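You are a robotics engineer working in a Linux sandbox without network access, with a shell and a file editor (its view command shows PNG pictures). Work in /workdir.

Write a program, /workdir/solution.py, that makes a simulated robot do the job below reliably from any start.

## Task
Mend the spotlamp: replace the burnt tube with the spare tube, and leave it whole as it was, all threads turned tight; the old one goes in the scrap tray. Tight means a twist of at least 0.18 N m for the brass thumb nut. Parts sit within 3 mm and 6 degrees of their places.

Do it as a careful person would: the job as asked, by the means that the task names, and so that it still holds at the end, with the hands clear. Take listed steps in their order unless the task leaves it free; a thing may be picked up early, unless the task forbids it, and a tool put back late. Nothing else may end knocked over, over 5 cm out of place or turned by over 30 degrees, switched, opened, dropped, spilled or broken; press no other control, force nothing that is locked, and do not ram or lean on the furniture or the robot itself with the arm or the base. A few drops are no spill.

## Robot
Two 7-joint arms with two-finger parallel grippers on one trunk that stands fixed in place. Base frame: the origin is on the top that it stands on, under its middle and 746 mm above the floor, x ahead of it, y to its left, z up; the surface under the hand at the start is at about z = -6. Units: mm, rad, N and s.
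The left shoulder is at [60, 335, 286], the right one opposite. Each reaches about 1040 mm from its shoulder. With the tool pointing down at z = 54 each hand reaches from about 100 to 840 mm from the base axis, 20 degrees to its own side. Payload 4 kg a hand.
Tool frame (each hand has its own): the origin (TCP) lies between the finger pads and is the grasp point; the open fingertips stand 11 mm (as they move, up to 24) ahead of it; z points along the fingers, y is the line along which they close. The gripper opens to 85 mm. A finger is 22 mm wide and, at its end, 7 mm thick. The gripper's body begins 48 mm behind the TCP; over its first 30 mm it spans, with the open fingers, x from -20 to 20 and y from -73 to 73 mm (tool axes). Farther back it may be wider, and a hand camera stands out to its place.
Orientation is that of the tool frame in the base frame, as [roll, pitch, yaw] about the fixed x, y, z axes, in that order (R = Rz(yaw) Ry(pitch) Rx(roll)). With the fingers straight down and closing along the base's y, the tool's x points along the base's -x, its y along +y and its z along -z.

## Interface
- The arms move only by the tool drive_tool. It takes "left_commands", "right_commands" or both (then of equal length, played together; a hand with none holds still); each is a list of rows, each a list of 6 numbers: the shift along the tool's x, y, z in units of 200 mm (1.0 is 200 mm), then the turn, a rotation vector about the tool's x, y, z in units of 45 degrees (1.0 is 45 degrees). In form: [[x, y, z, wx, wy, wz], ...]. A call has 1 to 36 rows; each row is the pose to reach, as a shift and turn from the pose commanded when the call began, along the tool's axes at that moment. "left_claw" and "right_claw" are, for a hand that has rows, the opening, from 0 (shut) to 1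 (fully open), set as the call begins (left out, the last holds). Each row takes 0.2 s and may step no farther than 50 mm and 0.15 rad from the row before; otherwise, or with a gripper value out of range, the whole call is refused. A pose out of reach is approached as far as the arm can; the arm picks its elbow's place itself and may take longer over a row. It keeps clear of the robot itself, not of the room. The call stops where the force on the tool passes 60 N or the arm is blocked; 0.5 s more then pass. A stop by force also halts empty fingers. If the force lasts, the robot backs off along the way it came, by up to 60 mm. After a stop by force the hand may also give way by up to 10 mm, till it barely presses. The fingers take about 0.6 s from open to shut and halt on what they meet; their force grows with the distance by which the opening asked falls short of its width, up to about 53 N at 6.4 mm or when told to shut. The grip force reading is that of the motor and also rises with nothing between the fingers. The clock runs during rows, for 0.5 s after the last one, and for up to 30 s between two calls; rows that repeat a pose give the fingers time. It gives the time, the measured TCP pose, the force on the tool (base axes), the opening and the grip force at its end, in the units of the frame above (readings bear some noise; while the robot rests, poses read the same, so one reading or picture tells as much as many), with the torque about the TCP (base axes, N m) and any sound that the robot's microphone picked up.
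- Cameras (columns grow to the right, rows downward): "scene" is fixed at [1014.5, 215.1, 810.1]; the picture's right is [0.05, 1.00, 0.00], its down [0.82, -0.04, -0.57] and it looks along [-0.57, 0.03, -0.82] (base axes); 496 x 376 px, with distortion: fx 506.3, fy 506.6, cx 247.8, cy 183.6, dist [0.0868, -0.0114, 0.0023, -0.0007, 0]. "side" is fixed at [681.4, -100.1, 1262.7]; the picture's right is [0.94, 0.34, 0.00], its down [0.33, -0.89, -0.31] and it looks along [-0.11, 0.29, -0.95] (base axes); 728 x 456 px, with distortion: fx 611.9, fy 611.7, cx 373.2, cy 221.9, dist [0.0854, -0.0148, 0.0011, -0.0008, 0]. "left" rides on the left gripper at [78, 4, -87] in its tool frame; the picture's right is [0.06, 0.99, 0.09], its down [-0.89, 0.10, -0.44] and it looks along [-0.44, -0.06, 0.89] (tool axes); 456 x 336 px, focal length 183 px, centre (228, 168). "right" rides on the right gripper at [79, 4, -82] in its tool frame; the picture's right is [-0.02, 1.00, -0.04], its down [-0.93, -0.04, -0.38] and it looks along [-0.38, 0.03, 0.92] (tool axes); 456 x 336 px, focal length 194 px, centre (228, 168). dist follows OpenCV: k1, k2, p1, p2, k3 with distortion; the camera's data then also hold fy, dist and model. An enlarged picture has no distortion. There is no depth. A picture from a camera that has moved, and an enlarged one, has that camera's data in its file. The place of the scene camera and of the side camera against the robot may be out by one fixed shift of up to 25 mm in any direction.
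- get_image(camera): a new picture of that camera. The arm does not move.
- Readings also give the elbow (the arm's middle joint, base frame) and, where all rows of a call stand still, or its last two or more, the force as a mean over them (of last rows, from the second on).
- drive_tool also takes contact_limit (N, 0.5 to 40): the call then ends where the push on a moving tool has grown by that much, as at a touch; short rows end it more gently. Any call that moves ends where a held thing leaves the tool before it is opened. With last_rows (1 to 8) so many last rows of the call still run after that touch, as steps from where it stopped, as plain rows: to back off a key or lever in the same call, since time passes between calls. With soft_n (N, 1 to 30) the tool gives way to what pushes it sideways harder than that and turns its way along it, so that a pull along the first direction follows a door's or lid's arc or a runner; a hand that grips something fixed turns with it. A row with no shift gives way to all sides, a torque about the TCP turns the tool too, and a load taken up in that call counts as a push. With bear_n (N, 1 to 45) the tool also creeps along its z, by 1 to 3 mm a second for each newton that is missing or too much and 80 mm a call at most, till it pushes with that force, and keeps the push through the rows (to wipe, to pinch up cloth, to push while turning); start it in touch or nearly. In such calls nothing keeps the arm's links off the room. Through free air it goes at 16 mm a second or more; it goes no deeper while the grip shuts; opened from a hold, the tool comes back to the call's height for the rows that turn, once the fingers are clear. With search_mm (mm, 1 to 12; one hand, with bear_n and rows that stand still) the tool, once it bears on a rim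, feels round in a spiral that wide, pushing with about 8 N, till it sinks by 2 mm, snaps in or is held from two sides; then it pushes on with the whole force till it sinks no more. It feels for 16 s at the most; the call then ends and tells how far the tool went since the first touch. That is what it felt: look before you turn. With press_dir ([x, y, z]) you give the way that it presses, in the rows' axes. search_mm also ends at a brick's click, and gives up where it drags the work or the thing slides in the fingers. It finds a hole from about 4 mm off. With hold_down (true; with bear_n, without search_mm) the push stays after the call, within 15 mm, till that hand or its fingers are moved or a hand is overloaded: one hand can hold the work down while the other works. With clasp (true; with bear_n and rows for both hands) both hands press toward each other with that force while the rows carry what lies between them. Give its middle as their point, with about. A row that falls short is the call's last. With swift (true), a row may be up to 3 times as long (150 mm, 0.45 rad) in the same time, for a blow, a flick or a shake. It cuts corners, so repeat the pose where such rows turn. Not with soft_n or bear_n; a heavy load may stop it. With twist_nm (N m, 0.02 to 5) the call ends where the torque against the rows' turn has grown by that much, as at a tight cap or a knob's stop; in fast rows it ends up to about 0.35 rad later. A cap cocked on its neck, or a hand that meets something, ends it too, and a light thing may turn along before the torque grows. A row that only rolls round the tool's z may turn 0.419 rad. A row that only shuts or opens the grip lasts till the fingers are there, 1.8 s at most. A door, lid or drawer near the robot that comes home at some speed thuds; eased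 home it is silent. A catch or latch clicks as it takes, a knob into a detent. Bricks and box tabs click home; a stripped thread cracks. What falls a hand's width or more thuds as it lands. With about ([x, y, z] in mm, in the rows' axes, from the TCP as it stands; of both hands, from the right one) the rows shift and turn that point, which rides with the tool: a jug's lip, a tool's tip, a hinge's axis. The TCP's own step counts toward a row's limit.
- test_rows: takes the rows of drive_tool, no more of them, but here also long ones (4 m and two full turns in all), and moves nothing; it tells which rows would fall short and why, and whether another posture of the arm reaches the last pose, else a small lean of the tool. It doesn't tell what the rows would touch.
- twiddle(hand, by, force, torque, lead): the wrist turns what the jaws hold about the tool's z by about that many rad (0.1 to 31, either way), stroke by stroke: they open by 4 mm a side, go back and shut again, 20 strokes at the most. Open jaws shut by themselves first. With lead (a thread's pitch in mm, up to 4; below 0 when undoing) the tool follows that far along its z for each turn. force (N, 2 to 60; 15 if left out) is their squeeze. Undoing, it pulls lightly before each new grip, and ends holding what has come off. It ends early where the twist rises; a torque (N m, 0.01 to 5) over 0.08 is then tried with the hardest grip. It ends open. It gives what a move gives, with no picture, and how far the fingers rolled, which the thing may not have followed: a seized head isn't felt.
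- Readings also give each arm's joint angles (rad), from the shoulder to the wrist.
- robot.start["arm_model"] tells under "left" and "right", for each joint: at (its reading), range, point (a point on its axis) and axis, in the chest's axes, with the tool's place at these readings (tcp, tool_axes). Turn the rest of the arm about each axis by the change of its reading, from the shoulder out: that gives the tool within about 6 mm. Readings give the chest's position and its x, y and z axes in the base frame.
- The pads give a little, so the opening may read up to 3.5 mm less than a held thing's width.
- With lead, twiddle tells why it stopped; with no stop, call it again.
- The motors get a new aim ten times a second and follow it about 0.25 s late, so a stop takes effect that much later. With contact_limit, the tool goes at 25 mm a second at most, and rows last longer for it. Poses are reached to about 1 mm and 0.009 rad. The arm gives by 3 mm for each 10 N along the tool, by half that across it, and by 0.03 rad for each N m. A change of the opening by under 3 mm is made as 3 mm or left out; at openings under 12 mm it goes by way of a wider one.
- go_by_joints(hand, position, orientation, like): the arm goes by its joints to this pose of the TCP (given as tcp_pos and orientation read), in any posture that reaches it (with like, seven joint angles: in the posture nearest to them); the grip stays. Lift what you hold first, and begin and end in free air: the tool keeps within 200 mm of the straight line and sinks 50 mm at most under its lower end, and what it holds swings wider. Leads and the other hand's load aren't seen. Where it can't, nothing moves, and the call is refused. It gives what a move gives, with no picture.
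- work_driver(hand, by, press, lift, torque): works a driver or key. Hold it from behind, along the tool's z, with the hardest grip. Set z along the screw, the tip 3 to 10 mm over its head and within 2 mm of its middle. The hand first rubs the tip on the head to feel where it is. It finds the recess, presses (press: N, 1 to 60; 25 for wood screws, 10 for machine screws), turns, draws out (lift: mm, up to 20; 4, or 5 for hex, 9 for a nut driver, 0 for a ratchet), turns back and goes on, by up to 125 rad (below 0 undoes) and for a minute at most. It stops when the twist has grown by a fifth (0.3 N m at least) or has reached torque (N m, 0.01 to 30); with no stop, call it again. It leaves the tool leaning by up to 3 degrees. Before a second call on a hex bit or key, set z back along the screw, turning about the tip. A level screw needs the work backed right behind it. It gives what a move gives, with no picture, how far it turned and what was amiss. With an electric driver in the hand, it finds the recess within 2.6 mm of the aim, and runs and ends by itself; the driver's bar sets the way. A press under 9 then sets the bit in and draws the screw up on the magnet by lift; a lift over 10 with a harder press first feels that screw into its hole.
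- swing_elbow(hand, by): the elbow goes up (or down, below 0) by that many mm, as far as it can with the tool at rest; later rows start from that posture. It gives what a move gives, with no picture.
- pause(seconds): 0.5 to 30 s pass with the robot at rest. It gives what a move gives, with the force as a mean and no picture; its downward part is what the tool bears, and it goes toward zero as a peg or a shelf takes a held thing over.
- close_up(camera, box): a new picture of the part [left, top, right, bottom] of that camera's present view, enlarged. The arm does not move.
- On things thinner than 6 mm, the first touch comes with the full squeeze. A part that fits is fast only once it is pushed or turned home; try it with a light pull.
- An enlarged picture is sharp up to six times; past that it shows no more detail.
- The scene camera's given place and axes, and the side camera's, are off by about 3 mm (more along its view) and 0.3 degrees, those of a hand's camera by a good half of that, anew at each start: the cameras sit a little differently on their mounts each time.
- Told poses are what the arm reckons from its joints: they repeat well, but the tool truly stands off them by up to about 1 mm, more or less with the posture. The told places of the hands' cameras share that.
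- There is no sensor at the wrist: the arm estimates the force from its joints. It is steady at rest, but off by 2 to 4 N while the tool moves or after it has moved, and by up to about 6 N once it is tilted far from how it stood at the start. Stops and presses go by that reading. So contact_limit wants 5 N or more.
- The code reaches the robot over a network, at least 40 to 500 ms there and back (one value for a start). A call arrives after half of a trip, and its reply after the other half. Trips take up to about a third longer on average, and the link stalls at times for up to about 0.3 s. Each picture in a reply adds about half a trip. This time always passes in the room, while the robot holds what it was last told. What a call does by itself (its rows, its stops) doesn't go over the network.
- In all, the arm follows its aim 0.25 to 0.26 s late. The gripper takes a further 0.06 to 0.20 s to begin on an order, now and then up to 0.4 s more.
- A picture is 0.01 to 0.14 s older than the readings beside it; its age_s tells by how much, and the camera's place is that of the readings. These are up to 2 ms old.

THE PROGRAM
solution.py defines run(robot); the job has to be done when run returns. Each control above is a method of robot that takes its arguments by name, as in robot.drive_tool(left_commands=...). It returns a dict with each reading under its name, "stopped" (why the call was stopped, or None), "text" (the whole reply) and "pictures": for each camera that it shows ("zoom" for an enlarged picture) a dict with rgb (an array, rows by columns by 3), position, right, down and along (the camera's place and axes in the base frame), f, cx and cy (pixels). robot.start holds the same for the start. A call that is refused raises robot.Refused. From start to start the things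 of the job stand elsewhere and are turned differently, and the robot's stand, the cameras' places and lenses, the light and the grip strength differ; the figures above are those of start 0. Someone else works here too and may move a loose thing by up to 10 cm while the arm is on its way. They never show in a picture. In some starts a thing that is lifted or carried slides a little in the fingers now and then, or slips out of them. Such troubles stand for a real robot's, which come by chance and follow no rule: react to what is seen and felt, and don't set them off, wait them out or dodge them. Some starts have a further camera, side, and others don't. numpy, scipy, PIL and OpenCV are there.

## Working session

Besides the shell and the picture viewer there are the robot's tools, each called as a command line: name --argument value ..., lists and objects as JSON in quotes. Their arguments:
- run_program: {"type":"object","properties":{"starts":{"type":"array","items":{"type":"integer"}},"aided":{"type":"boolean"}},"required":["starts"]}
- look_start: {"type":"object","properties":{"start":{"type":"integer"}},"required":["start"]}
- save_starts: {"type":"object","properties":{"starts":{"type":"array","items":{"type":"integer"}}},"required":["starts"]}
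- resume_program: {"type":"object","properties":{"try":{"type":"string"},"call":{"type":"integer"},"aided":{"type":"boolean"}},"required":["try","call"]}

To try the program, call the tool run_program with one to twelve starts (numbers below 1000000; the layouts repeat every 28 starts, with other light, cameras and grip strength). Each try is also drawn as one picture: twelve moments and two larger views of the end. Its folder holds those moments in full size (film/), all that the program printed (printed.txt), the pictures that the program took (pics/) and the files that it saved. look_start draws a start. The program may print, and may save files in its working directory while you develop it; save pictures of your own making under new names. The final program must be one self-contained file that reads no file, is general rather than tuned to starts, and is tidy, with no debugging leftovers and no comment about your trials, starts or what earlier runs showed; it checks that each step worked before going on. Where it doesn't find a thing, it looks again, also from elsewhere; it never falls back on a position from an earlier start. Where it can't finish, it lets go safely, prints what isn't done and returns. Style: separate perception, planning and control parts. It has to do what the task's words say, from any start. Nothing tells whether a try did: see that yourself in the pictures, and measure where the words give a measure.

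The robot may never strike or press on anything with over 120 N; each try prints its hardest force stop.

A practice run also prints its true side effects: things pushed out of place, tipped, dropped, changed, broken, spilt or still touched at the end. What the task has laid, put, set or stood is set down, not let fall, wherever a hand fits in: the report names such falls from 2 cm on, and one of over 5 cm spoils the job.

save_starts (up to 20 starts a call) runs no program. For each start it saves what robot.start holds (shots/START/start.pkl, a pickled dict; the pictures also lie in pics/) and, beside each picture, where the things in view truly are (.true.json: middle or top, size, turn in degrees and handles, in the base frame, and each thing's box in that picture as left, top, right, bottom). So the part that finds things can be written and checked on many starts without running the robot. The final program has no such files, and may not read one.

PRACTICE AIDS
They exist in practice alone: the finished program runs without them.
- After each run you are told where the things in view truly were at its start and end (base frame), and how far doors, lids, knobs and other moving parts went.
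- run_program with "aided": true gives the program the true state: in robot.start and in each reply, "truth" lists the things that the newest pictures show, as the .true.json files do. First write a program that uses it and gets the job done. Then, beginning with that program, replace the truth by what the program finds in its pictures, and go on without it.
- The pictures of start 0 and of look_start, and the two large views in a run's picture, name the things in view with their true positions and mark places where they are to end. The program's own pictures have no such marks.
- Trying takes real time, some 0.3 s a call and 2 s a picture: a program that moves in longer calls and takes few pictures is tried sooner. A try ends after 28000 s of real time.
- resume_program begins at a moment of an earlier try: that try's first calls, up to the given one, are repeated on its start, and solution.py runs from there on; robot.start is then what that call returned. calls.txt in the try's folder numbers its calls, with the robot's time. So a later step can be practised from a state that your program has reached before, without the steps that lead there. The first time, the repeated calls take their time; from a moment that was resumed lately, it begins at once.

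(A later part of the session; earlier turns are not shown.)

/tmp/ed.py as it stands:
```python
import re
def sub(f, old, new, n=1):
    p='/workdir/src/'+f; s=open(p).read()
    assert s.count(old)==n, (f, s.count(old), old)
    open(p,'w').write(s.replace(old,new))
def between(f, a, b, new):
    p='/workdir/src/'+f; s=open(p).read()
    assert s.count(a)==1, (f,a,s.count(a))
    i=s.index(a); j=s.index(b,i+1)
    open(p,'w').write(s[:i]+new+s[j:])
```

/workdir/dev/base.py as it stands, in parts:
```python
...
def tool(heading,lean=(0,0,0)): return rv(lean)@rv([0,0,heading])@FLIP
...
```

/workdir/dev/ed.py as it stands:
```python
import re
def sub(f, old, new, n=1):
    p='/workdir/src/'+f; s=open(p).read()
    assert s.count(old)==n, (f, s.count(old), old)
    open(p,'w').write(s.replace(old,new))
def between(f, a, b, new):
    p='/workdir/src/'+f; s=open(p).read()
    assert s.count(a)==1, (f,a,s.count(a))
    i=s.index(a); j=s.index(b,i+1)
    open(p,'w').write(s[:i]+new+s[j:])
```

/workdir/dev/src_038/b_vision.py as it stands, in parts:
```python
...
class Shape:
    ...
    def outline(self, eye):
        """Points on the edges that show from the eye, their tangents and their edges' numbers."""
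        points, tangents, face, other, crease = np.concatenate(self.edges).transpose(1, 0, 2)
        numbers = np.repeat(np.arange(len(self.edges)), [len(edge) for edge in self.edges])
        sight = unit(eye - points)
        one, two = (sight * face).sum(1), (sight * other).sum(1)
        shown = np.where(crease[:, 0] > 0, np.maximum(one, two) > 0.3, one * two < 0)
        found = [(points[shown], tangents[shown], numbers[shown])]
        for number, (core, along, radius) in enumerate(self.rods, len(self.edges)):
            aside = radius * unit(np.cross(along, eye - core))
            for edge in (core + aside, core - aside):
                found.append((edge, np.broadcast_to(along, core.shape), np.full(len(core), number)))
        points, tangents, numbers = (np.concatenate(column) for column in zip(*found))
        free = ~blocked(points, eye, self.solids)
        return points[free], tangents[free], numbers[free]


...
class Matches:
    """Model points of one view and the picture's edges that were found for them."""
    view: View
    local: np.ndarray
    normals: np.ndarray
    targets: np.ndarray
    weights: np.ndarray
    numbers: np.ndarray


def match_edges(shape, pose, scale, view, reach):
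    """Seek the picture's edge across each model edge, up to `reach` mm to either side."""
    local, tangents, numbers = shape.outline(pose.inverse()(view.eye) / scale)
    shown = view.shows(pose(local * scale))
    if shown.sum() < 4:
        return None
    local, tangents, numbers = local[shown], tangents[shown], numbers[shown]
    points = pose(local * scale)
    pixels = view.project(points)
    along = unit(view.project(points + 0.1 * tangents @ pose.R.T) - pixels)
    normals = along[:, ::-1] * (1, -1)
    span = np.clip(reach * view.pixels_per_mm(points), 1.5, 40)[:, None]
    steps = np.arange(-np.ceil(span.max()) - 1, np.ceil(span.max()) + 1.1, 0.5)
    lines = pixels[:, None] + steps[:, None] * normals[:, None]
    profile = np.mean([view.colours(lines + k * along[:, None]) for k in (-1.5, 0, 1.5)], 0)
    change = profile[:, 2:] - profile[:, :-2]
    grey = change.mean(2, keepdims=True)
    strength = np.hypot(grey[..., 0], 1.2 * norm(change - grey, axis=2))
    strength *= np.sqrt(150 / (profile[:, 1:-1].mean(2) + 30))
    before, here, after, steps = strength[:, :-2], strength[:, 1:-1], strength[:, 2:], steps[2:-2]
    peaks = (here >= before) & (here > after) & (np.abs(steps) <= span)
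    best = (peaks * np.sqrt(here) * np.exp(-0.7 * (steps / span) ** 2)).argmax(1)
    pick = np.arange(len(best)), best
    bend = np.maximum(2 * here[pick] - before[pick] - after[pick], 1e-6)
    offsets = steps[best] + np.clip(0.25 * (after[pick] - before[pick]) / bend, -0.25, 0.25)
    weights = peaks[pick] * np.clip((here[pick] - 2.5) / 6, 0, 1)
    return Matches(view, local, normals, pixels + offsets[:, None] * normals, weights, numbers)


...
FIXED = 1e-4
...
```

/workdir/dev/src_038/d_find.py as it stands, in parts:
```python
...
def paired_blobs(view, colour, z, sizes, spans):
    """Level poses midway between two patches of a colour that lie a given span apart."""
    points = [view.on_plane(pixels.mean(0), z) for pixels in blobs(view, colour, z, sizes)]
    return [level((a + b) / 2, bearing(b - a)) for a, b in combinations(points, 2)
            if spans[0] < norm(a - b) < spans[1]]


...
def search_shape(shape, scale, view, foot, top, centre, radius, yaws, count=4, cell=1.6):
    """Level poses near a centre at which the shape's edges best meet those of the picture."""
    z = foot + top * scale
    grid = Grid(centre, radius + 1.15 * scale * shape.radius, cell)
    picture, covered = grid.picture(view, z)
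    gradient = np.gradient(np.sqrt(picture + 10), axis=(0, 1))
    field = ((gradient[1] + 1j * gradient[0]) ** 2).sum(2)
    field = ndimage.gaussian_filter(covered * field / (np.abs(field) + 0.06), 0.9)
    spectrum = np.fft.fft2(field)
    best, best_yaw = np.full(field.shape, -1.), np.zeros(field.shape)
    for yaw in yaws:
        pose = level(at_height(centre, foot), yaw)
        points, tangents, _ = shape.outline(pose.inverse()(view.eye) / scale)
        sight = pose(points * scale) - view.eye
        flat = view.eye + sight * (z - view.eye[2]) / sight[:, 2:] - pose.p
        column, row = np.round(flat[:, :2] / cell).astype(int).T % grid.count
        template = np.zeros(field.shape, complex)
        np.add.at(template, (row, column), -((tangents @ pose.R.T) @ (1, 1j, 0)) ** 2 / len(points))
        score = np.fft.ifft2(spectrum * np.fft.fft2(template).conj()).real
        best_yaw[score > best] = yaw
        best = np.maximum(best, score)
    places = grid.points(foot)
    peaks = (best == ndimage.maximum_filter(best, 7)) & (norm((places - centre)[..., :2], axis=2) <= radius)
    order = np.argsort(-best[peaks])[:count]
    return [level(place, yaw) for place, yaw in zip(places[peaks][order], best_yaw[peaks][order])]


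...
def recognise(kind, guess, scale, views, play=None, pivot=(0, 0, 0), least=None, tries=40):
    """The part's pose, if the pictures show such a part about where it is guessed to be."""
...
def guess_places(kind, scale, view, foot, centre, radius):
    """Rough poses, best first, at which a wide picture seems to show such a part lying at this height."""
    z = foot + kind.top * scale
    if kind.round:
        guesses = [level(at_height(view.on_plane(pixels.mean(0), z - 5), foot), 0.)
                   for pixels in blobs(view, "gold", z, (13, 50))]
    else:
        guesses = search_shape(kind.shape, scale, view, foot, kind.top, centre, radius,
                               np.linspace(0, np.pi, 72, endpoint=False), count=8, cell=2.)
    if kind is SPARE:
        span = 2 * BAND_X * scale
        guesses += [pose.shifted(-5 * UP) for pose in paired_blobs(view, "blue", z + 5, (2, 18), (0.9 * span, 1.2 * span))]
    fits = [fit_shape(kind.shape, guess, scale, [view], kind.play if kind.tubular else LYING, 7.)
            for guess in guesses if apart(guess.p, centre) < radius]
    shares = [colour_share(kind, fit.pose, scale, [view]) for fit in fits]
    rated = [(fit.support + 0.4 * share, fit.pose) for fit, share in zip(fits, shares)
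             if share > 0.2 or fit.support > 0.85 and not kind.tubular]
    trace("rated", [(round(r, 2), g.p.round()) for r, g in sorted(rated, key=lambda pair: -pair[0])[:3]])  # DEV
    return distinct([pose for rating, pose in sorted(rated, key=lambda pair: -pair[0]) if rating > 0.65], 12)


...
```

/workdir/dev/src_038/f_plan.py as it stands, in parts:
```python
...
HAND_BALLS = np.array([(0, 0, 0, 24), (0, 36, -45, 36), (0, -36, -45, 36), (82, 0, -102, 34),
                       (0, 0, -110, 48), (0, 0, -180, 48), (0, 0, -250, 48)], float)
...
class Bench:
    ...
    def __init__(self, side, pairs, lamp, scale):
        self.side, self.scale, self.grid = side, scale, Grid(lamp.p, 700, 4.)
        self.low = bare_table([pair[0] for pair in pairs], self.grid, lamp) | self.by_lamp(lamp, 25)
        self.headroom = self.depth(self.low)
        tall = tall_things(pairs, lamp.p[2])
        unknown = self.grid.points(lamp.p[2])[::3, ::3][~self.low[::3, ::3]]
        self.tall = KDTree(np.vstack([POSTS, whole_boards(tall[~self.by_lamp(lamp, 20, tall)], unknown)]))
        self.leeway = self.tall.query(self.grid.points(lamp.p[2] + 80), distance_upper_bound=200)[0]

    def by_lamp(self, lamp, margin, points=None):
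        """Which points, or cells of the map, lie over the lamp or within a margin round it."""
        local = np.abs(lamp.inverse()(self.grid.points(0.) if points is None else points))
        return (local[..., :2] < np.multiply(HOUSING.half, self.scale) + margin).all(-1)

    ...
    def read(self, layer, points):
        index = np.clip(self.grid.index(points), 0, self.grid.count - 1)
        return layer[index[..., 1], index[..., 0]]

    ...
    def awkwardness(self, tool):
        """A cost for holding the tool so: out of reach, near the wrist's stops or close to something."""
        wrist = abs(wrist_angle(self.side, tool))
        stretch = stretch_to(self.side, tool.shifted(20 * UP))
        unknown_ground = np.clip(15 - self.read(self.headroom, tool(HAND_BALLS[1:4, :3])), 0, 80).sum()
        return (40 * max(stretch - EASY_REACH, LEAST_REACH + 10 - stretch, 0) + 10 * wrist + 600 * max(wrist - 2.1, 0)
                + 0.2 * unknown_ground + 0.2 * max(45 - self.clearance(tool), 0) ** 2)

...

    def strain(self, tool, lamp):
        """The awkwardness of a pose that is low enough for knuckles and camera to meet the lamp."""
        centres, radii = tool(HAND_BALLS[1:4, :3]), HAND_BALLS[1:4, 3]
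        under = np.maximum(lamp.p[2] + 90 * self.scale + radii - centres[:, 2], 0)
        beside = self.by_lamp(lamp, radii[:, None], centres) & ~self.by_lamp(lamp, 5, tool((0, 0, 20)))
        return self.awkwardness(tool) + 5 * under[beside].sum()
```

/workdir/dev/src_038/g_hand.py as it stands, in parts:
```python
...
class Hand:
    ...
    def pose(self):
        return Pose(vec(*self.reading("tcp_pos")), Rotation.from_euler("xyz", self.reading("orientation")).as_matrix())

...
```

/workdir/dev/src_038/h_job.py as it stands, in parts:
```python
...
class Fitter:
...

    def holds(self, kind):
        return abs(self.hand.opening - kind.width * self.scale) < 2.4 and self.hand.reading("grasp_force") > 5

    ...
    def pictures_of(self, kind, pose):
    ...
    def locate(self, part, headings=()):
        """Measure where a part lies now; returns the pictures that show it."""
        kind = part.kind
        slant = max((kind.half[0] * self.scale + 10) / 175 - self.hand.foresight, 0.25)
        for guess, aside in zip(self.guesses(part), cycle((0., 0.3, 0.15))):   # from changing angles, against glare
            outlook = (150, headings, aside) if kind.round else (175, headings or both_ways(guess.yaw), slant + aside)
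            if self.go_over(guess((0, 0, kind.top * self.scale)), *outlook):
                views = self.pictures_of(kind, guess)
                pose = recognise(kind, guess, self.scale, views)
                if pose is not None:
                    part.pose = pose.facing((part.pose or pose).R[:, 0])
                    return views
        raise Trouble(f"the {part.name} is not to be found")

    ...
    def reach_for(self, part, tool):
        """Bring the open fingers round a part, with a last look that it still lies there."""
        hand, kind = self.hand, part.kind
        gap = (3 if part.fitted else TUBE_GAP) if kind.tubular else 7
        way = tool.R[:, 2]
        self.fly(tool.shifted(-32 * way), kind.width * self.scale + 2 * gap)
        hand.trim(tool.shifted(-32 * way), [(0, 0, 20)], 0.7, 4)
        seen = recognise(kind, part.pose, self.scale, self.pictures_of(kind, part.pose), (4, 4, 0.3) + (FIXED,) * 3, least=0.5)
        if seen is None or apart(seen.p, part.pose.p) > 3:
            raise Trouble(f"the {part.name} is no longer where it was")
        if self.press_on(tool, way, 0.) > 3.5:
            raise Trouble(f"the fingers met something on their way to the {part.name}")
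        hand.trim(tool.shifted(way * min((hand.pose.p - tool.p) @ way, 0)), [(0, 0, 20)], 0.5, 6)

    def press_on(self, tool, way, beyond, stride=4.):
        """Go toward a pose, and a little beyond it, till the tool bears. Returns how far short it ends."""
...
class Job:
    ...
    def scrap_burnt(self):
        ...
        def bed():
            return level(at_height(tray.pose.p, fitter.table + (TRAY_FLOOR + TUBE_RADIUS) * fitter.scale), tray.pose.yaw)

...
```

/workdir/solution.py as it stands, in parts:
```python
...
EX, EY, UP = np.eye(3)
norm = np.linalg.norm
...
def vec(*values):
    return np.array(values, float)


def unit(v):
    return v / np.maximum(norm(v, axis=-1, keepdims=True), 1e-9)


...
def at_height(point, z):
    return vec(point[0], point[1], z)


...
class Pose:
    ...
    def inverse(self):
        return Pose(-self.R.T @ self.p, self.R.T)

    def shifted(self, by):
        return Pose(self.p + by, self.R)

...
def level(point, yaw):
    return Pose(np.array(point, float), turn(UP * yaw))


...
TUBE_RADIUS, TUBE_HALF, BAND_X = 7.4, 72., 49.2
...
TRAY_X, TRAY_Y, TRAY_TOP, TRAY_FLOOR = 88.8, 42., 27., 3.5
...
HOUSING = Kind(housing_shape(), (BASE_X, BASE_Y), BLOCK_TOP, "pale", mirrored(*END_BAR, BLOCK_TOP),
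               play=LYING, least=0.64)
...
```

```bash
cd /workdir && for s in 80 83; do grep -n -B7 "SETBACK the" runs/038_start$s/log.txt | cut -c1-230; grep -n "DROP" runs/038_start$s/log.txt; done
```

```text
404-417 drive l 2  t 908.8 [665.0, 153.7, 50.5] h0.2 [0.3 0. ] F [-1.4, 1.1, 0.0] Tz 0.15 w 38.1 g 0.1 j -0.225 j1 0.0 e511  
405-  * #85 recognise NUT [664.49 153.39  -8.28] yaw -0.0 tilt 0.0 d [-0.38  0.28  0.06] sup 0.94 col 0.95 ('TRUE', [665.0, 153.0, -1.0], -110.0, 0, -9.0)
406-419 drive l 9 {'contac': 6.5} t 911.3 [665.0, 152.3, 17.5] h0.2 [0.3 0. ] F [0.0, 1.1, 1.7] Tz 0.24 w 38.1 g 0.1 j -0.223 j1 0.0 e495  
407-  * short -0.614 [ 0.13 -0.81]
408-420 drive l 2  t 912.2 [665.3, 153.5, 18.4] h-0.3 [-0.2  0.1] F [0.1, 1.1, 0.1] Tz 0.14 w 38.1 g 0.1 j -0.208 j1 0.0 e495  
409-421 drive l 3 {'left_c': 0.0} t 913.8 [665.4, 153.5, 18.4] h-0.3 [-0.2  0.1] F [0.0, 0.8, 0.2] Tz 0.14 w 23.5 g 37.0 j -0.208 j1 0.0 e495  
410-422 drive l 5 {'contac': 10} t 915.3 [665.2, 153.6, 36.8] h-0.3 [-0.2  0.1] F [-0.1, 0.9, 0.3] Tz 0.26 w 0.0 g 30.4 j -0.209 j1 0.0 e505 STOP stopped in row 5 (left hand): the held thing left the tool 
411:  * SETBACK the far thumb nut has left the fingers
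82:  * DROP ('near thumb nut', True) 15.705
236:  * DROP ('spare tube', False) 2.701
388:  * DROP ('far thumb nut', False) 13.908
262-273 drive l 4 {'left_c': 1.0} t 775.8 [815.2, 215.7, 90.4] h-74.7 [ -2.2 -11.5] F [0.5, -0.7, -0.2] Tz -0.1 w 85.1 g 0.0 j 1.182 j1 0.0 e442  
263-  * #42 recognise SPARE [844.71 181.74   0.42] yaw 105.4 tilt 0.3 d [ 1.02 -0.42  0.33] sup 0.97 col 0.79 ('TRUE', [845.0, 181.0, 1.0], -74.0, 122, -9.0)
264-276 drive l 6 {'left_c': 0.27} t 778.8 [830.9, 196.4, 53.2] h-76.2 [-14.8 -14.5] F [0.6, -2.8, 1.4] Tz 0.25 w 23.1 g 0.1 j 1.333 j1 -0.1 e431  
265-  * #43 recognise SPARE [845.25 181.56   0.48] yaw 105.4 tilt 0.3 d [-0.32 -0.47  0.06] sup 0.95 col 0.79 ('TRUE', [845.0, 181.0, 1.0], -74.0, 122, -9.0)
266-279 drive l 8 {'contac': 6.5} t 781.8 [837.4, 190.4, 34.4] h-76.2 [-14.8 -14.6] F [0.1, -3.2, 1.4] Tz 0.3 w 23.1 g 0.2 j 1.326 j1 -0.1 e411 STOP stopped in row 8 (left hand): touch 
267-280 drive l 8 {'contac': 6.5} t 783.7 [837.6, 190.3, 33.9] h-76.1 [-14.6 -15. ] F [0.6, -3.0, 1.5] Tz 0.06 w 23.1 g 0.1 j 1.326 j1 -0.1 e414 STOP stopped in row 5 (left hand): touch 
268-  * short 10.745 [-1.09  2.34]
269:  * SETBACK the fingers met something on their way to the spare tube
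--
449-== step 12 do_up_nut ['near thumb nut'] call 460
450-461 drive l 5 {'left_c': 1.0} t 1275.1 [471.2, 178.3, 159.0] h1.0 [-0.   0.3] F [2.2, 0.2, 0.2] Tz 0.09 w 85.1 g 0.0 j -0.354 j1 0.0 e661  
451-  * #81 recognise GRILLE [503.56 181.01  59.13] yaw -1.1 tilt 0.2 d [-0.4   1.62  0.23] sup 0.93 col 0.88 ('TRUE', [504.0, 181.0, 74.0], 0.0, 0, 60.0)
452-464 drive l 10 {'left_c': 1.0} t 1278.7 [571.5, -1.4, 78.2] h30.0 [-0.1 -0.3] F [1.5, -1.0, -0.2] Tz 0.18 w 85.1 g 0.0 j -1.014 j1 0.1 e541  
453-  * #82 recognise NUT [637.42  36.41  -7.46] yaw 0.0 tilt 0.0 d [ 0.58 -1.23 -0.1 ] sup 0.97 col 0.95 ('TRUE', [637.0, 37.0, 1.0], 59.0, 0, -6.0)
454-466 drive l 14 {'left_c': 0.44} t 1282.6 [637.5, 35.9, 50.6] h-30.1 [0.3 0.1] F [2.2, -0.9, -0.3] Tz 0.1 w 37.6 g 0.1 j 0.007 j1 -0.0 e494  
455-  * #83 recognise NUT [642.8   34.52  -7.87] yaw -0.0 tilt 0.0 d [ 5.37 -1.89 -0.4 ] sup 0.00 col 0.00 ('TRUE', [589.0, 87.0, 1.0], 60.0, 0, -6.0)
456:  * SETBACK the near thumb nut is no longer where it was
--
467-  * #86 recognise NUT [588.79  87.13  -6.77] yaw 5.2 tilt 0.0 d [ 0.21 -1.23  0.6 ] sup 0.89 col 0.95 ('TRUE', [589.0, 87.0, 1.0], 60.0, 0, -6.0)
468-482 drive l 23 {'left_c': 0.44} t 1309.3 [587.9, 86.8, 52.0] h-24.6 [ 0.2 -0.4] F [1.2, -0.2, 0.3] Tz 0.13 w 37.6 g 0.0 j -0.077 j1 -0.1 e548  
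469-483 drive l 2  t 1310.5 [589.2, 86.7, 51.9] h-24.6 [0.  0.1] F [0.5, -1.0, 0.0] Tz 0.02 w 37.6 g 0.0 j -0.072 j1 -0.1 e546  
470-  * #87 recognise NUT [588.16  87.62  -6.7 ] yaw 5.2 tilt 0.0 d [-0.58  0.54  0.07] sup 0.93 col 0.95 ('TRUE', [589.0, 87.0, 1.0], 60.0, 0, -6.0)
471-485 drive l 9 {'contac': 6.5} t 1312.7 [589.1, 86.7, 42.3] h-24.6 [0.3 0.1] F [0.2, -1.0, 1.3] Tz 0.18 w 37.6 g 0.0 j -0.075 j1 -0.1 e541 STOP stopped in row 5 (left hand): touch 
472-486 drive l 16 {'contac': 6.5} t 1314.3 [589.6, 86.9, 42.3] h-24.5 [0.3 0.1] F [1.0, -1.3, 2.1] Tz 0.08 w 37.6 g 0.1 j -0.075 j1 -0.1 e541 STOP stopped in row 5 (left hand): touch 
473-  * short 22.609 [ 0.81 -0.23]
474:  * SETBACK the fingers met something on their way to the near thumb nut
94:  * DROP ('safety grille', True) 25.906
167:  * DROP ('burnt tube', True) 5.968
182:  * DROP ('burnt tube', False) 9.236
247:  * DROP ('spare tube', False) 7.148
```

```bash
cd /workdir && python3 - <<'E'
exec(open('dev/ed.py').read())
sub('h_job.py','''                if pose is not None:
                    part.pose = pose.facing''','''                if pose is not None and (part.fitted or not self.within_lamp(pose.p)):
                    part.pose = pose.facing''')
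sub('h_job.py','''    def holds(self, kind):''','''    def within_lamp(self, point):
        """Whether a point lies in the lamp's solid base, where no loose part can be."""
        return point[2] < self.table + 20 and self.bench.by_lamp(self.lamp, 5, point)

    def holds(self, kind):''')
E
sed -n '456,500p' runs/038_start83/log.txt | cut -c1-200; sed -n '245,285p' runs/038_start83/log.txt | cut -c1-200; ls runs/038_start83 runs/038_start83/film | head -60; grep -n "numbers" dev/*.py | head
```

```text
  * SETBACK the near thumb nut is no longer where it was
468 drive l 3 {'left_c': 0.54} t 1285.0 [637.5, 35.9, 50.7] h-30.1 [0.3 0.1] F [2.2, -1.1, -0.1] Tz 0.1 w 45.5 g 0.1 j 0.007 j1 -0.0 e494  
469 drive l 5  t 1286.7 [637.9, 36.3, 81.2] h-30.1 [0.3 0.1] F [1.3, -0.4, 0.2] Tz -0.11 w 45.5 g 0.0 j 0.01 j1 -0.0 e507  
== step 12 do_up_nut ['near thumb nut'] call 469
470 drive l 9 {'left_c': 1.0} t 1289.4 [470.2, 180.1, 158.2] h-0.9 [-0.4  0. ] F [1.7, -0.2, -1.8] Tz 0.2 w 85.1 g 0.1 j -0.319 j1 -0.0 e662  
  * #84 recognise GRILLE [503.42 180.87  59.11] yaw -1.0 tilt 0.1 d [-0.13 -0.15  0.21] sup 0.94 col 0.88 ('TRUE', [504.0, 181.0, 74.0], 0.0, 0, 60.0)
473 drive l 10 {'left_c': 1.0} t 1293.1 [571.9, -3.3, 76.7] h29.8 [ 0.2 -0.1] F [0.5, -0.2, -0.6] Tz -0.1 w 85.1 g 0.1 j -1.018 j1 0.1 e539  
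  * #85 recognise NUT [637.42  36.41  -7.36] yaw 0.0 tilt 0.0 d [0. 0. 0.] sup 0.00 col 0.00 ('TRUE', [589.0, 87.0, 1.0], 60.0, 0, -6.0)
475 drive l 12 {'left_c': 1.0} t 1297.1 [629.2, 39.6, 183.6] h-27.3 [0.  0.2] F [1.6, -0.8, -1.7] Tz 0.05 w 85.1 g 0.0 j -0.024 j1 -0.0 e546  
  * rated [(np.float64(0.93), array([588.,  88.,  -7.]))]
480 drive l 20 {'left_c': 1.0} t 1303.2 [590.5, 57.8, 77.5] h89.5 [0. 0.] F [1.1, -0.4, 0.1] Tz 0.17 w 85.1 g 0.0 j -1.822 j1 0.2 e544  
  * #86 recognise NUT [588.79  87.13  -6.77] yaw 5.2 tilt 0.0 d [ 0.21 -1.23  0.6 ] sup 0.89 col 0.95 ('TRUE', [589.0, 87.0, 1.0], 60.0, 0, -6.0)
482 drive l 23 {'left_c': 0.44} t 1309.3 [587.9, 86.8, 52.0] h-24.6 [ 0.2 -0.4] F [1.2, -0.2, 0.3] Tz 0.13 w 37.6 g 0.0 j -0.077 j1 -0.1 e548  
483 drive l 2  t 1310.5 [589.2, 86.7, 51.9] h-24.6 [0.  0.1] F [0.5, -1.0, 0.0] Tz 0.02 w 37.6 g 0.0 j -0.072 j1 -0.1 e546  
  * #87 recognise NUT [588.16  87.62  -6.7 ] yaw 5.2 tilt 0.0 d [-0.58  0.54  0.07] sup 0.93 col 0.95 ('TRUE', [589.0, 87.0, 1.0], 60.0, 0, -6.0)
485 drive l 9 {'contac': 6.5} t 1312.7 [589.1, 86.7, 42.3] h-24.6 [0.3 0.1] F [0.2, -1.0, 1.3] Tz 0.18 w 37.6 g 0.0 j -0.075 j1 -0.1 e541 STOP stopped in row 5 (left hand): touch 
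486 drive l 16 {'contac': 6.5} t 1314.3 [589.6, 86.9, 42.3] h-24.5 [0.3 0.1] F [1.0, -1.3, 2.1] Tz 0.08 w 37.6 g 0.1 j -0.075 j1 -0.1 e541 STOP stopped in row 5 (left hand): touch 
  * short 22.609 [ 0.81 -0.23]
  * SETBACK the fingers met something on their way to the near thumb nut
487 drive l 3 {'left_c': 0.54} t 1315.8 [589.0, 86.9, 42.2] h-24.9 [-0.   0.1] F [2.8, -2.6, 1.3] Tz 0.06 w 45.5 g 0.0 j -0.066 j1 -0.1 e541  
488 drive l 6  t 1317.8 [589.0, 87.0, 72.0] h-24.7 [-0.   0.1] F [0.6, -1.2, 0.5] Tz -0.07 w 45.5 g 0.1 j -0.065 j1 -0.1 e556  
== step 12 do_up_nut ['near thumb nut'] call 488
489 drive l 9 {'left_c': 1.0} t 1320.4 [471.1, 180.5, 158.2] h-1.1 [ 0.1 -0.2] F [0.9, -1.2, 0.7] Tz 0.02 w 85.1 g 0.0 j -0.347 j1 -0.0 e661  
  * #88 recognise GRILLE [503.34 181.11  59.09] yaw -1.0 tilt 0.1 d [-0.09  0.24  0.19] sup 0.93 col 0.88 ('TRUE', [504.0, 181.0, 74.0], 0.0, 0, 60.0)
492 drive l 14 {'left_c': 1.0} t 1324.7 [552.2, 19.7, 78.7] h60.8 [-0.2  0.2] F [-0.3, -1.3, 0.0] Tz -0.11 w 85.1 g 0.1 j -1.468 j1 0.1 e558  
  * #89 recognise NUT [589.25  87.08  -7.44] yaw 0.0 tilt 0.0 d [ 0.46 -0.05 -0.07] sup 0.93 col 0.95 ('TRUE', [589.0, 87.0, 1.0], 60.0, 0, -6.0)
494 drive l 20 {'left_c': 0.44} t 1329.8 [589.1, 87.6, 50.7] h-29.8 [ 0.1 -0. ] F [2.6, -0.7, -0.1] Tz 0.03 w 37.6 g 0.0 j 0.002 j1 -0.1 e546  
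  * #90 recognise NUT [587.92  88.32  -7.33] yaw 0.0 tilt 0.0 d [-1.33  1.24  0.11] sup 0.93 col 0.95 ('TRUE', [589.0, 87.0, 1.0], 60.0, 0, -6.0)
496 drive l 8 {'contac': 6.5} t 1332.0 [589.7, 87.2, 41.7] h-29.9 [ 0.3 -0.2] F [0.4, -0.8, 0.0] Tz 0.14 w 37.6 g 0.0 j 0.0 j1 -0.1 e541 STOP stopped in row 5 (left hand): touch 
497 drive l 16 {'contac': 6.5} t 1334.7 [590.9, 86.8, 29.8] h-30.0 [0.2 0.2] F [4.4, -1.8, 0.4] Tz 0.07 w 38.1 g 0.4 j 0.003 j1 -0.1 e533 STOP stopped in row 10 (left hand): touch 
498 drive l 8 {'contac': 6.5} t 1337.0 [590.6, 87.1, 20.9] h-30.0 [ 0.2 -0.1] F [4.6, -1.8, 2.2] Tz -0.01 w 38.1 g 0.7 j 0.0 j1 -0.1 e530  
  * short 1.879 [1.35 0.02]
499 drive l 2  t 1338.2 [590.1, 87.0, 21.0] h-30.1 [ 0.2 -0.1] F [5.6, -2.0, 1.7] Tz -0.16 w 38.1 g 0.8 j 0.002 j1 -0.1 e530  
500 drive l 2  t 1339.3 [590.1, 87.0, 21.0] h-30.1 [ 0.2 -0.1] F [5.5, -2.1, 1.9] Tz -0.15 w 38.1 g 1.3 j 0.002 j1 -0.1 e530  
501 drive l 2  t 1340.4 [589.6, 86.8, 21.0] h-30.4 [-0.2 -0.1] F [5.4, -1.6, 3.1] Tz -0.01 w 38.1 g 1.0 j 0.01 j1 -0.1 e531  
502 drive l 3 {'left_c': 0.0} t 1342.1 [588.2, 87.3, 20.3] h-30.0 [-0.3 -0. ] F [3.2, -0.3, 2.9] Tz 0.08 w 24.4 g 59.6 j 0.003 j1 -0.1 e531  
503 drive l 5 {'contac': 10} t 1343.9 [587.2, 86.9, 41.2] h-29.9 [-0.2 -0.2] F [1.6, 0.4, -0.5] Tz -0.05 w 24.4 g 59.6 j 0.003 j1 -0.1 e543  
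504 drive l 16  t 1347.8 [346.0, 211.6, 146.1] h-23.3 [-0.1  0.6] F [0.2, -1.3, 0.6] Tz 0.09 w 24.4 g 59.5 j -0.04 j1 -0.2 e692  
  * #91 studs STUDS [502.52 182.68  -7.36] yaw -1.0 tilt 0.0 d [-0.85  1.56  0.  ] sup 0.39 col 0.28 ('TRUE', [497.0, 181.0, 35.0], -3.0, 0, -6.0)
506 drive l 7  t 1350.4 [471.1, 180.5, 159.5] h-0.9 [-0.2 -0.3] F [0.7, -0.9, -0.3] Tz 0.04 w 24.4 g 59.4 j -0.351 j1 -0.0 e662  
  * #92 recognise GRILLE [497.79 180.34  59.57] yaw -3.7 tilt 0.1 d [-5.54 -0.86  0.67] sup 0.95 col 0.86 ('TRUE', [498.0, 180.0, 74.0], -3.0, 0, 60.0)
509 drive l 6  t 1353.2 [366.8, 203.4, 145.2] h-22.9 [ 0.2 -0.1] F [0.4, 0.5, -0.5] Tz 0.0 w 24.4 g 60.1 j -0.07 j1 -0.1 e688  
  * #93 studs STUDS [496.72 179.89  -7.36] yaw -3.7 tilt 0.0 d [-1.04 -0.52  0.  ] sup 0.89 col 0.64 ('TRUE', [497.0, 181.0, 35.0], -3.0, 0, -6.0)
511 drive l 4  t 1355.1 [408.2, 185.4, 128.0] h-30.2 [-0.3 -0.1] F [1.4, -1.1, -0.1] Tz -0.01 w 24.4 g 59.4 j 0.04 j1 -0.2 e671  
  * #94 recognise NUT [407.82 186.12 100.41] yaw -0.2 tilt 0.1 d [-1.46  0.96  0.15] sup 0.99 col 0.95 ('TRUE', [409.0, 185.0, 109.0], 59.0, 0, 101.0)
254 drive l 3 {'left_c': 0.13} t 746.9 [825.8, 189.0, 24.9] h-75.1 [ -5.9 -12.5] F [1.6, -0.8, -0.6] Tz 0.03 w 14.7 g 28.5 j 1.192 j1 -0.0 e406  
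255 drive l 5 {'contac': 10} t 748.6 [825.6, 189.0, 47.5] h-75.1 [ -5.9 -12.5] F [1.7, -1.8, -1.6] Tz -0.06 w 14.7 g 28.4 j 1.187 j1 -0.0 e416  
  * DROP ('spare tube', False) 7.148
256 drive l 3  t 749.9 [825.8, 189.1, 54.1] h-75.1 [ -5.9 -12.5] F [1.0, -0.4, -0.1] Tz -0.03 w 14.7 g 28.4 j 1.187 j1 -0.0 e418  
257 drive l 3 {'left_c': 0.28} t 751.4 [820.6, 192.2, 78.4] h-75.1 [ -5.9 -12.5] F [-0.7, 0.1, 0.3] Tz -0.01 w 23.5 g 0.0 j 1.187 j1 -0.0 e437  
258 drive l 3 {'left_c': 0.0} t 753.1 [820.7, 192.0, 78.5] h-75.1 [ -5.9 -12.5] F [-0.6, 0.0, 0.3] Tz -0.01 w 0.0 g 48.0 j 1.187 j1 -0.0 e437  
  * SETBACK x
259 drive l 3 {'left_c': 0.09} t 754.6 [820.7, 192.0, 78.5] h-75.1 [ -5.9 -12.5] F [-0.6, 0.1, 0.3] Tz -0.02 w 7.9 g 0.0 j 1.187 j1 -0.0 e437  
260 drive l 6  t 756.5 [813.7, 195.6, 107.4] h-75.1 [ -5.9 -12.5] F [0.7, -2.0, 0.7] Tz 0.05 w 7.9 g 0.1 j 1.189 j1 -0.0 e458  
261 drive l 3 {'left_c': 1.0} t 757.8 [802.1, 213.8, 91.6] h-74.5 [ -2.3 -10. ] F [1.6, 1.4, -0.2] Tz 0.0 w 85.1 g 0.0 j 1.169 j1 -0.0 e451  
  * #40 recognise SPARE [831.32 170.45   2.83] yaw 105.8 tilt 2.0 d [-9.63 -0.26  2.7 ] sup 0.25 col 0.00 ('TRUE', [845.0, 181.0, 1.0], -74.0, 122, -9.0)
264 drive l 11 {'left_c': 1.0} t 762.2 [783.9, 187.1, 184.9] h-11.4 [ -2.3 -11. ] F [1.4, -1.8, -0.8] Tz 0.08 w 85.1 g 0.1 j 0.066 j1 0.0 e498  
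  * rated [(np.float64(1.21), array([845., 181.,  -0.])), (np.float64(1.21), array([845., 181.,  -0.]))]
269 drive l 18 {'left_c': 1.0} t 768.0 [812.2, 218.6, 114.8] h105.6 [ -2.2 -12.2] F [0.3, -0.2, 0.2] Tz -0.02 w 85.1 g 0.0 j -1.834 j1 0.1 e453  
  * #41 recognise SPARE [844.58 180.64   0.09] yaw 105.4 tilt 0.3 d [-0.49  0.66  0.2 ] sup 0.95 col 0.95 ('TRUE', [845.0, 181.0, 1.0], -74.0, 122, -9.0)
== step 7 fit_spare [] call 271
272 drive l 22 {'left_c': 1.0} t 774.3 [814.8, 216.7, 93.0] h-59.6 [ -2.4 -11.8] F [1.0, 0.8, 0.5] Tz 0.09 w 85.1 g 0.1 j 0.934 j1 0.0 e446  
273 drive l 4 {'left_c': 1.0} t 775.8 [815.2, 215.7, 90.4] h-74.7 [ -2.2 -11.5] F [0.5, -0.7, -0.2] Tz -0.1 w 85.1 g 0.0 j 1.182 j1 0.0 e442  
  * #42 recognise SPARE [844.71 181.74   0.42] yaw 105.4 tilt 0.3 d [ 1.02 -0.42  0.33] sup 0.97 col 0.79 ('TRUE', [845.0, 181.0, 1.0], -74.0, 122, -9.0)
276 drive l 6 {'left_c': 0.27} t 778.8 [830.9, 196.4, 53.2] h-76.2 [-14.8 -14.5] F [0.6, -2.8, 1.4] Tz 0.25 w 23.1 g 0.1 j 1.333 j1 -0.1 e431  
  * #43 recognise SPARE [845.25 181.56   0.48] yaw 105.4 tilt 0.3 d [-0.32 -0.47  0.06] sup 0.95 col 0.79 ('TRUE', [845.0, 181.0, 1.0], -74.0, 122, -9.0)
279 drive l 8 {'contac': 6.5} t 781.8 [837.4, 190.4, 34.4] h-76.2 [-14.8 -14.6] F [0.1, -3.2, 1.4] Tz 0.3 w 23.1 g 0.2 j 1.326 j1 -0.1 e411 STOP stopped in row 8 (left hand): touch 
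280 drive l 8 {'contac': 6.5} t 783.7 [837.6, 190.3, 33.9] h-76.1 [-14.6 -15. ] F [0.6, -3.0, 1.5] Tz 0.06 w 23.1 g 0.1 j 1.326 j1 -0.1 e414 STOP stopped in row 5 (left hand): touch 
  * short 10.745 [-1.09  2.34]
  * SETBACK the fingers met something on their way to the spare tube
281 drive l 3 {'left_c': 0.37} t 785.2 [835.9, 190.1, 33.0] h-76.5 [-15.1 -14.5] F [-0.3, -3.1, 1.5] Tz 0.32 w 31.2 g 0.0 j 1.335 j1 -0.1 e412  
282 drive l 6  t 787.1 [829.0, 198.7, 61.1] h-76.5 [-15.1 -14.5] F [1.8, -1.9, 0.7] Tz 0.0 w 31.2 g 0.0 j 1.34 j1 -0.1 e437  
== step 7 fit_spare [] call 282
283 drive l 4 {'left_c': 1.0} t 788.7 [815.9, 215.9, 91.0] h-74.7 [ -2.4 -12.1] F [1.7, -0.2, 1.8] Tz 0.13 w 85.1 g 0.1 j 1.178 j1 0.0 e448  
  * #44 recognise SPARE [844.88 181.63   0.39] yaw 105.4 tilt 0.1 d [-0.15 -0.13 -0.03] sup 0.97 col 0.79 ('TRUE', [845.0, 181.0, 1.0], -74.0, 122, -9.0)
286 drive l 6 {'left_c': 0.27} t 791.5 [830.2, 196.3, 53.1] h-76.0 [-14.9 -14.4] F [1.6, -1.1, 0.6] Tz -0.08 w 22.4 g 0.0 j 1.328 j1 -0.1 e430  
287 drive l 2  t 792.6 [830.8, 196.1, 52.4] h-76.0 [-14.9 -14.3] F [2.1, -1.3, 0.0] Tz 0.07 w 22.4 g 0.1 j 1.326 j1 -0.1 e428  
  * #45 recognise SPARE [845.19 181.65   0.66] yaw 105.4 tilt 0.1 d [-0.06 -0.3   0.28] sup 0.95 col 0.79 ('TRUE', [845.0, 181.0, 1.0], -74.0, 122, -9.0)
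290 drive l 8 {'contac': 6.5} t 795.6 [839.8, 188.1, 27.1] h-76.1 [-14.9 -14.6] F [-0.5, -1.0, 4.0] Tz 0.11 w 22.9 g 0.1 j 1.319 j1 -0.1 e403  
291 drive l 3 {'contac': 6.5} t 796.9 [840.9, 187.6, 26.7] h-76.1 [-14.7 -14.8] F [-2.5, -0.6, 6.8] Tz 0.09 w 22.4 g 0.1 j 1.319 j1 -0.1 e403  
  * short 2.607 [ 2.07 -0.31]
292 drive l 2  t 798.1 [839.2, 187.5, 25.5] h-76.4 [-15.4 -14.9] F [-0.5, -0.8, 5.7] Tz -0.15 w 22.4 g 0.1 j 1.333 j1 -0.1 e405  
293 drive l 2  t 799.2 [837.8, 188.5, 22.3] h-76.3 [-14.8 -14.1] F [3.2, -0.6, 2.9] Tz -0.05 w 22.4 g 0.0 j 1.325 j1 -0.1 e400  
294 drive l 2  t 800.3 [836.7, 188.8, 22.4] h-76.3 [-15.3 -14. ] F [2.6, -1.2, 0.6] Tz -0.13 w 22.4 g 0.0 j 1.332 j1 -0.1 e401  
295 drive l 2  t 801.4 [837.7, 188.7, 24.4] h-76.0 [-14.7 -14.6] F [1.2, -2.3, 1.1] Tz 0.16 w 22.4 g 0.1 j 1.319 j1 -0.1 e406  
296 drive l 2  t 802.5 [838.8, 189.0, 25.0] h-76.4 [-15.3 -14.5] F [0.2, -2.5, 1.0] Tz 0.08 w 22.4 g 0.2 j 1.333 j1 -0.1 e403  
runs/038_start83:
calls.txt
film
film.png
fits.pkl
log.txt
pics
printed.txt
solution.py
state_10_374.bin
state_11_400.bin
state_12_460.bin
state_12_469.bin
state_12_488.bin
state_13_541.bin
state_1_53.bin
state_2_77.bin
state_3_101.bin
state_3_131.bin
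state_4_131.bin
state_5_149.bin
state_6_168.bin
state_6_214.bin
state_7_239.bin
state_7_271.bin
state_7_282.bin
state_8_319.bin
state_9_343.bin

runs/038_start83/film:
00_0s.png
01_22s.png
02_44s.png
03_71s.png
04_216s.png
05_363s.png
06_547s.png
07_677s.png
08_838s.png
09_1055s.png
10_1340s.png
11_1629s.png
dev/lib.py:30:            for n in set(m.numbers):
dev/lib.py:31:                k=m.numbers==n;D.setdefault(n,[]).append(np.c_[s[k]@pose.R,e[k],m.weights[k],m.local[k]])
```

```bash
cd /workdir && python3 - <<'E'
exec(open('dev/ed.py').read())
between('f_plan.py','    def strain(self, tool, lamp):','\n\n\n','''    def strain(self, tool, lamp):
        """The awkwardness of a low pose: knuckles and camera may meet the lamp, or what they have met before."""
        again = sum(np.exp(-(norm(tool.p - snag.p) / 12) ** 2) * (tool.R[:, 1] @ snag.R[:, 1]) ** 4
                    for snag in self.snags)
        cost = self.awkwardness(tool) + 200 * again
        if self.by_lamp(lamp, 5, tool((0, 0, 20))):
            return cost
        outside = np.abs((lamp.inverse() * tool)(HAND_BALLS[1:4, :3])) - vec(*HOUSING.half, 90) * self.scale
        return cost + (np.maximum(HAND_BALLS[1:4, 3] + 3 - norm(np.maximum(outside, 0), axis=1), 0) ** 2).sum()''')
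sub('f_plan.py','''distance_upper_bound=200)[0]
''','''distance_upper_bound=200)[0]
        self.snags = []   # poses of the tool on the way to which it has met something
''')
sub('h_job.py','''        if self.press_on(tool, way, 0.) > 3.5:
''','''        if self.press_on(tool, way, 0.) > 3.5:
            self.bench.snags.append(tool)
''')
# edge numbers are not needed
sub('b_vision.py','''"""Points on the edges that show from the eye, their tangents and their edges' numbers."""''','''"""Points on the edges that show from the eye, and their tangents."""''')
sub('b_vision.py','''        numbers = np.repeat(np.arange(len(self.edges)), [len(edge) for edge in self.edges])
''','')
sub('b_vision.py','''found = [(points[shown], tangents[shown], numbers[shown])]
        for number, (core, along, radius) in enumerate(self.rods, len(self.edges)):
            aside = radius * unit(np.cross(along, eye - core))
            for edge in (core + aside, core - aside):
                found.append((edge, np.broadcast_to(along, core.shape), np.full(len(core), number)))
        points, tangents, numbers = (np.concatenate(column) for column in zip(*found))''','''found = [(points[shown], tangents[shown])]
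        for core, along, radius in self.rods:
            aside = radius * unit(np.cross(along, eye - core))
            found += [(edge, np.broadcast_to(along, core.shape)) for edge in (core + aside, core - aside)]
        points, tangents = (np.concatenate(column) for column in zip(*found))''')
sub('b_vision.py','return points[free], tangents[free], numbers[free]','return points[free], tangents[free]')
sub('b_vision.py','    numbers: np.ndarray\n','')
sub('b_vision.py','local, tangents, numbers = shape.outline','local, tangents = shape.outline')
sub('b_vision.py','local, tangents, numbers = local[shown], tangents[shown], numbers[shown]','local, tangents = local[shown], tangents[shown]')
sub('b_vision.py',', weights, numbers)',', weights)')
sub('d_find.py','points, tangents, _ = shape.outline','points, tangents = shape.outline')
sub('d_find.py','''        span = 2 * BAND_X * scale
        guesses += [pose.shifted(-5 * UP) for pose in paired_blobs(view, "blue", z + 5, (2, 18), (0.9 * span, 1.2 * span))]''','''        spans = 2 * BAND_X * scale * vec(0.9, 1.2)
        guesses += [pose.shifted(-5 * UP) for pose in paired_blobs(view, "blue", z + 5, (2, 18), spans)]''')
sub('h_job.py','''        seen = recognise(kind, part.pose, self.scale, self.pictures_of(kind, part.pose), (4, 4, 0.3) + (FIXED,) * 3, least=0.5)
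''','''        views = self.pictures_of(kind, part.pose)
        seen = recognise(kind, part.pose, self.scale, views, (4, 4, 0.3) + (FIXED,) * 3, least=0.5)
''')
sub('h_job.py','''            return level(at_height(tray.pose.p, fitter.table + (TRAY_FLOOR + TUBE_RADIUS) * fitter.scale), tray.pose.yaw)''','''            height = fitter.table + (TRAY_FLOOR + TUBE_RADIUS) * fitter.scale
            return level(at_height(tray.pose.p, height), tray.pose.yaw)''')
E
python3 dev/build.py final && awk 'length>120{print FILENAME": "FNR": "length}' solution.py; grep -n "trace\|DEV\|open(\|numbers" solution.py; wc solution.py; python3 -c "import solution"; grep -n -A14 "def strain" solution.py; cat dev/wrap.py | head -80; cat dev/nuts.py
```

```text
 1996 11585 98363 solution.py
1020:    def strain(self, tool, lamp):
1021-        """The awkwardness of a low pose: knuckles and camera may meet the lamp, or what they have met before."""
1022-        again = sum(np.exp(-(norm(tool.p - snag.p) / 12) ** 2) * (tool.R[:, 1] @ snag.R[:, 1]) ** 4
1023-                    for snag in self.snags)
1024-        cost = self.awkwardness(tool) + 200 * again
1025-        if self.by_lamp(lamp, 5, tool((0, 0, 20))):
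1026-            return cost
1027-        outside = np.abs((lamp.inverse() * tool)(HAND_BALLS[1:4, :3])) - vec(*HOUSING.half, 90) * self.scale
1028-        return cost + (np.maximum(HAND_BALLS[1:4, 3] + 3 - norm(np.maximum(outside, 0), axis=1), 0) ** 2).sum()
1029-
1030-
1031-# ======================================================================================
1032-# Control: one arm with its gripper and camera
1033-# ======================================================================================
1034-

# ---------------- DEV WRAPPER
import pickle, base64, zlib, io, traceback, time
np.set_printoptions(precision=2, suppress=True, linewidth=250)
_LOG = open('log.txt', 'w'); _FITS = []; _N = [0]; _TRUTH = []
_KINDS = dict(RETAINER=RETAINER, SCREEN=SCREEN, GRILLE=GRILLE, SPARE=SPARE, BURNT=BURNT, NUT=NUT, TRAY=TRAY)
_TN = dict(RETAINER='tube retainer', SCREEN='filter screen', GRILLE='safety grille', SPARE='spare tube', BURNT='burnt tube', NUT='brass thumb nut', TRAY='scrap tray')
def _nm(o): return next((k for k, v in globals().items() if v is o and k.isupper()), '?')
def _f(x): return '%.3f' % x if isinstance(x, (float, np.floating)) else str(x).replace('\n', '')
def trace(*a):
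    if len(a) == 6 and isinstance(a[3], Fit):
        tag, kind, guess, fit, share, views = a; n = _nm(kind)
        T = [t for t in _TRUTH if t['name'] == _TN.get(n, 'lamp housing')]
        t = min(T, key=lambda t: apart(np.array(t['centre']), fit.pose.p), default=None)
        _FITS.append((_N[0], tag, n, (guess.p, guess.R), (fit.pose.p, fit.pose.R), fit.scale, [(getattr(v, 'call', -1), v.mount, v.tool and (v.tool.p, v.tool.R), v.opening, v.light) for v in views]))
        a = ('#%d' % (len(_FITS) - 1), tag, n, fit.pose.p, 'yaw %.1f tilt %.1f' % (np.degrees(fit.pose.yaw), np.degrees(fit.pose.tilt)), 'd', guess.R.T @ (fit.pose.p - guess.p), 'sup %.2f col %.2f' % (fit.support, share), t and ('TRUE', t['centre'], t['yaw'], t['tilt'], t['foot_top_z'][0]))
        if tag == 'watch':
            H = [t for t in _TRUTH if t['name'] in ('lamp housing', 'safety grille')]; Q = sorted((t for t in _TRUTH if t['name'] == 'brass thumb nut'), key=lambda t: apart(np.array(t['centre']), views[0].tool.p))
            if H and Q: a += ('REL %.0f' % ((Q[0]['yaw'] - H[0]['yaw'] + 180) % 360 - 180),)
    print('  *', *map(_f, a), file=_LOG, flush=True)
_vi = View.__init__
def _vinit(self, *a, **k): _vi(self, *a, **k); self.call = _N[0]
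View.__init__ = _vinit
class _Proxy:
    def __init__(s, r): s._r = r; s.start = r.start; s.Refused = r.Refused
    def __getattr__(s, name):
        def call(**k):
            r = getattr(s._r, name)(**k); _N[0] += 1
            if r.get('truth'): _TRUTH[:] = r['truth']
            r.pop('truth', None)
            for c, p in r.get('pictures', {}).items(): _PICS[_N[0]] = dict(p, rgb=cv2.imencode('.jpg', np.asarray(p['rgb'])[:, :, ::-1], [cv2.IMWRITE_JPEG_QUALITY, 97, cv2.IMWRITE_JPEG_SAMPLING_FACTOR, cv2.IMWRITE_JPEG_SAMPLING_FACTOR_444])[1])
            if 'left_tcp_pos' in r and name not in ('get_image', 'close_up'):
                h = k.get('hand') or ('left' if 'left_commands' in k else 'right' if 'right_commands' in k else _SIDE[0]); _SIDE[0] = h
                hd, le = heading_and_lean(Rotation.from_euler('xyz', r[h + '_orientation']).as_matrix())
                ex = [x[:150] for x in r['text'].split('\n') if not x.startswith(('left_', 'right_', 'chest', 'time_s', 'left joints', 'right joints', 'stopped', 'strokes'))]
                o = {a[:6]: (round(b, 2) if isinstance(b, float) else b) for a, b in k.items() if 'commands' not in a and a != 'hand'}
                print(_N[0], name[:5], h[0], len(k.get(h + '_commands', [])), o or '', 't', r['time_s'], r[h + '_tcp_pos'], 'h%.1f' % np.degrees(hd), np.degrees(le[:2]).round(1), 'F', r[h + '_wrist_force'], 'Tz', r[h + '_wrist_torque'][2], 'w', r[h + '_grip_width'], 'g', r[h + '_grasp_force'], 'j', r[h + '_joint angles'][6], 'j1 %.1f e%.0f' % (r[h + '_joint angles'][0] + azimuth(h, vec(*r[h + '_tcp_pos'])), r[h + '_elbow'][2]), ('STOP ' + r['stopped'][:130].replace('the force on the tool changed by as much as was asked', 'touch').split('; the commanded')[0]) if r['stopped'] else '', ex or '', file=_LOG, flush=True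)
            return r
        return call
_PICS = {}; _SIDE = ['left']
class _P(pickle.Pickler):
    def persistent_id(s, o):
        if isinstance(o, _Proxy): return 'robot'
        if isinstance(o, (Kind, Shape)): return _nm(o)
        if isinstance(o, type) and globals().get(o.__name__) is o and o.__module__ == Job.__module__: return o.__name__
def _dump(job):
    b = io.BytesIO(); _P(b).dump(job.__dict__); return zlib.compress(b.getvalue())
def _undump(data, robot):
    class U(pickle.Unpickler):
        def persistent_load(s, i): return robot if i == 'robot' else globals()[i]
    return U(io.BytesIO(zlib.decompress(data))).load()
_run, _steps = run, Job.steps
def _dev_steps(job):
    first = 0
    if _RESUME:
        first, _N[0], data = _RESUME; job.__dict__.update(_undump(base64.b64decode(data), job.robot)); job.fitter.hand.reply = job.robot.start
    out = []
    for i, st in list(enumerate(_steps(job)))[first:_LAST]:
        k = next(j for j, x in enumerate(st) if callable(x))
        def f(*a, i=i, g=st[k]):
            if i: open('state_%d_%d.bin' % (i, _N[0]), 'wb').write(_dump(job))
            print('== step', i, g.__name__, [getattr(x, 'name', x) for x in a], 'call', _N[0], file=_LOG, flush=True)
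            return g(*a)
        out.append((*st[:k], f, *st[k + 1:]))
    _JOB.append(job)
    return out
Job.steps = _dev_steps; _JOB = []
def run(robot):
    t0 = time.time()
    try:
        _run(_Proxy(robot))
        if 'extra' in globals(): extra(_JOB[0])
    except Exception: print(traceback.format_exc()[-700:]); print(traceback.format_exc(), file=_LOG, flush=True)
    finally: pickle.dump((_FITS, _PICS), open('fits.pkl', 'wb')); print('real %.0f s cpu %.0f' % (time.time() - t0, time.process_time()), file=_LOG, flush=True)
Hand.foresight = 0.3
import re,sys,glob
for run in sys.argv[1:]:
  for f in sorted(glob.glob(f'/workdir/runs/{run}/log.txt')):
    o=[f.split('/')[-2][9:]+':']
    for l in open(f):
        if re.match('== step (1|2|11|12) ',l): o.append('|')
        elif ' twidd ' in l:
            r=re.search(r'rolled: ([-\d.]+)',l)
            o.append(('T' if 'torque asked' in l else 'off' if 'come off' in l else 'S' if 'STOP' in l else '')+('%.1f'%float(r[1]) if r else '?'))
        elif 'twist_' in l: o.append('['+('X' if 'STOP' in l else '')+re.search(r'Tz (\S+)',l)[1]+']')
    print(*o)
```

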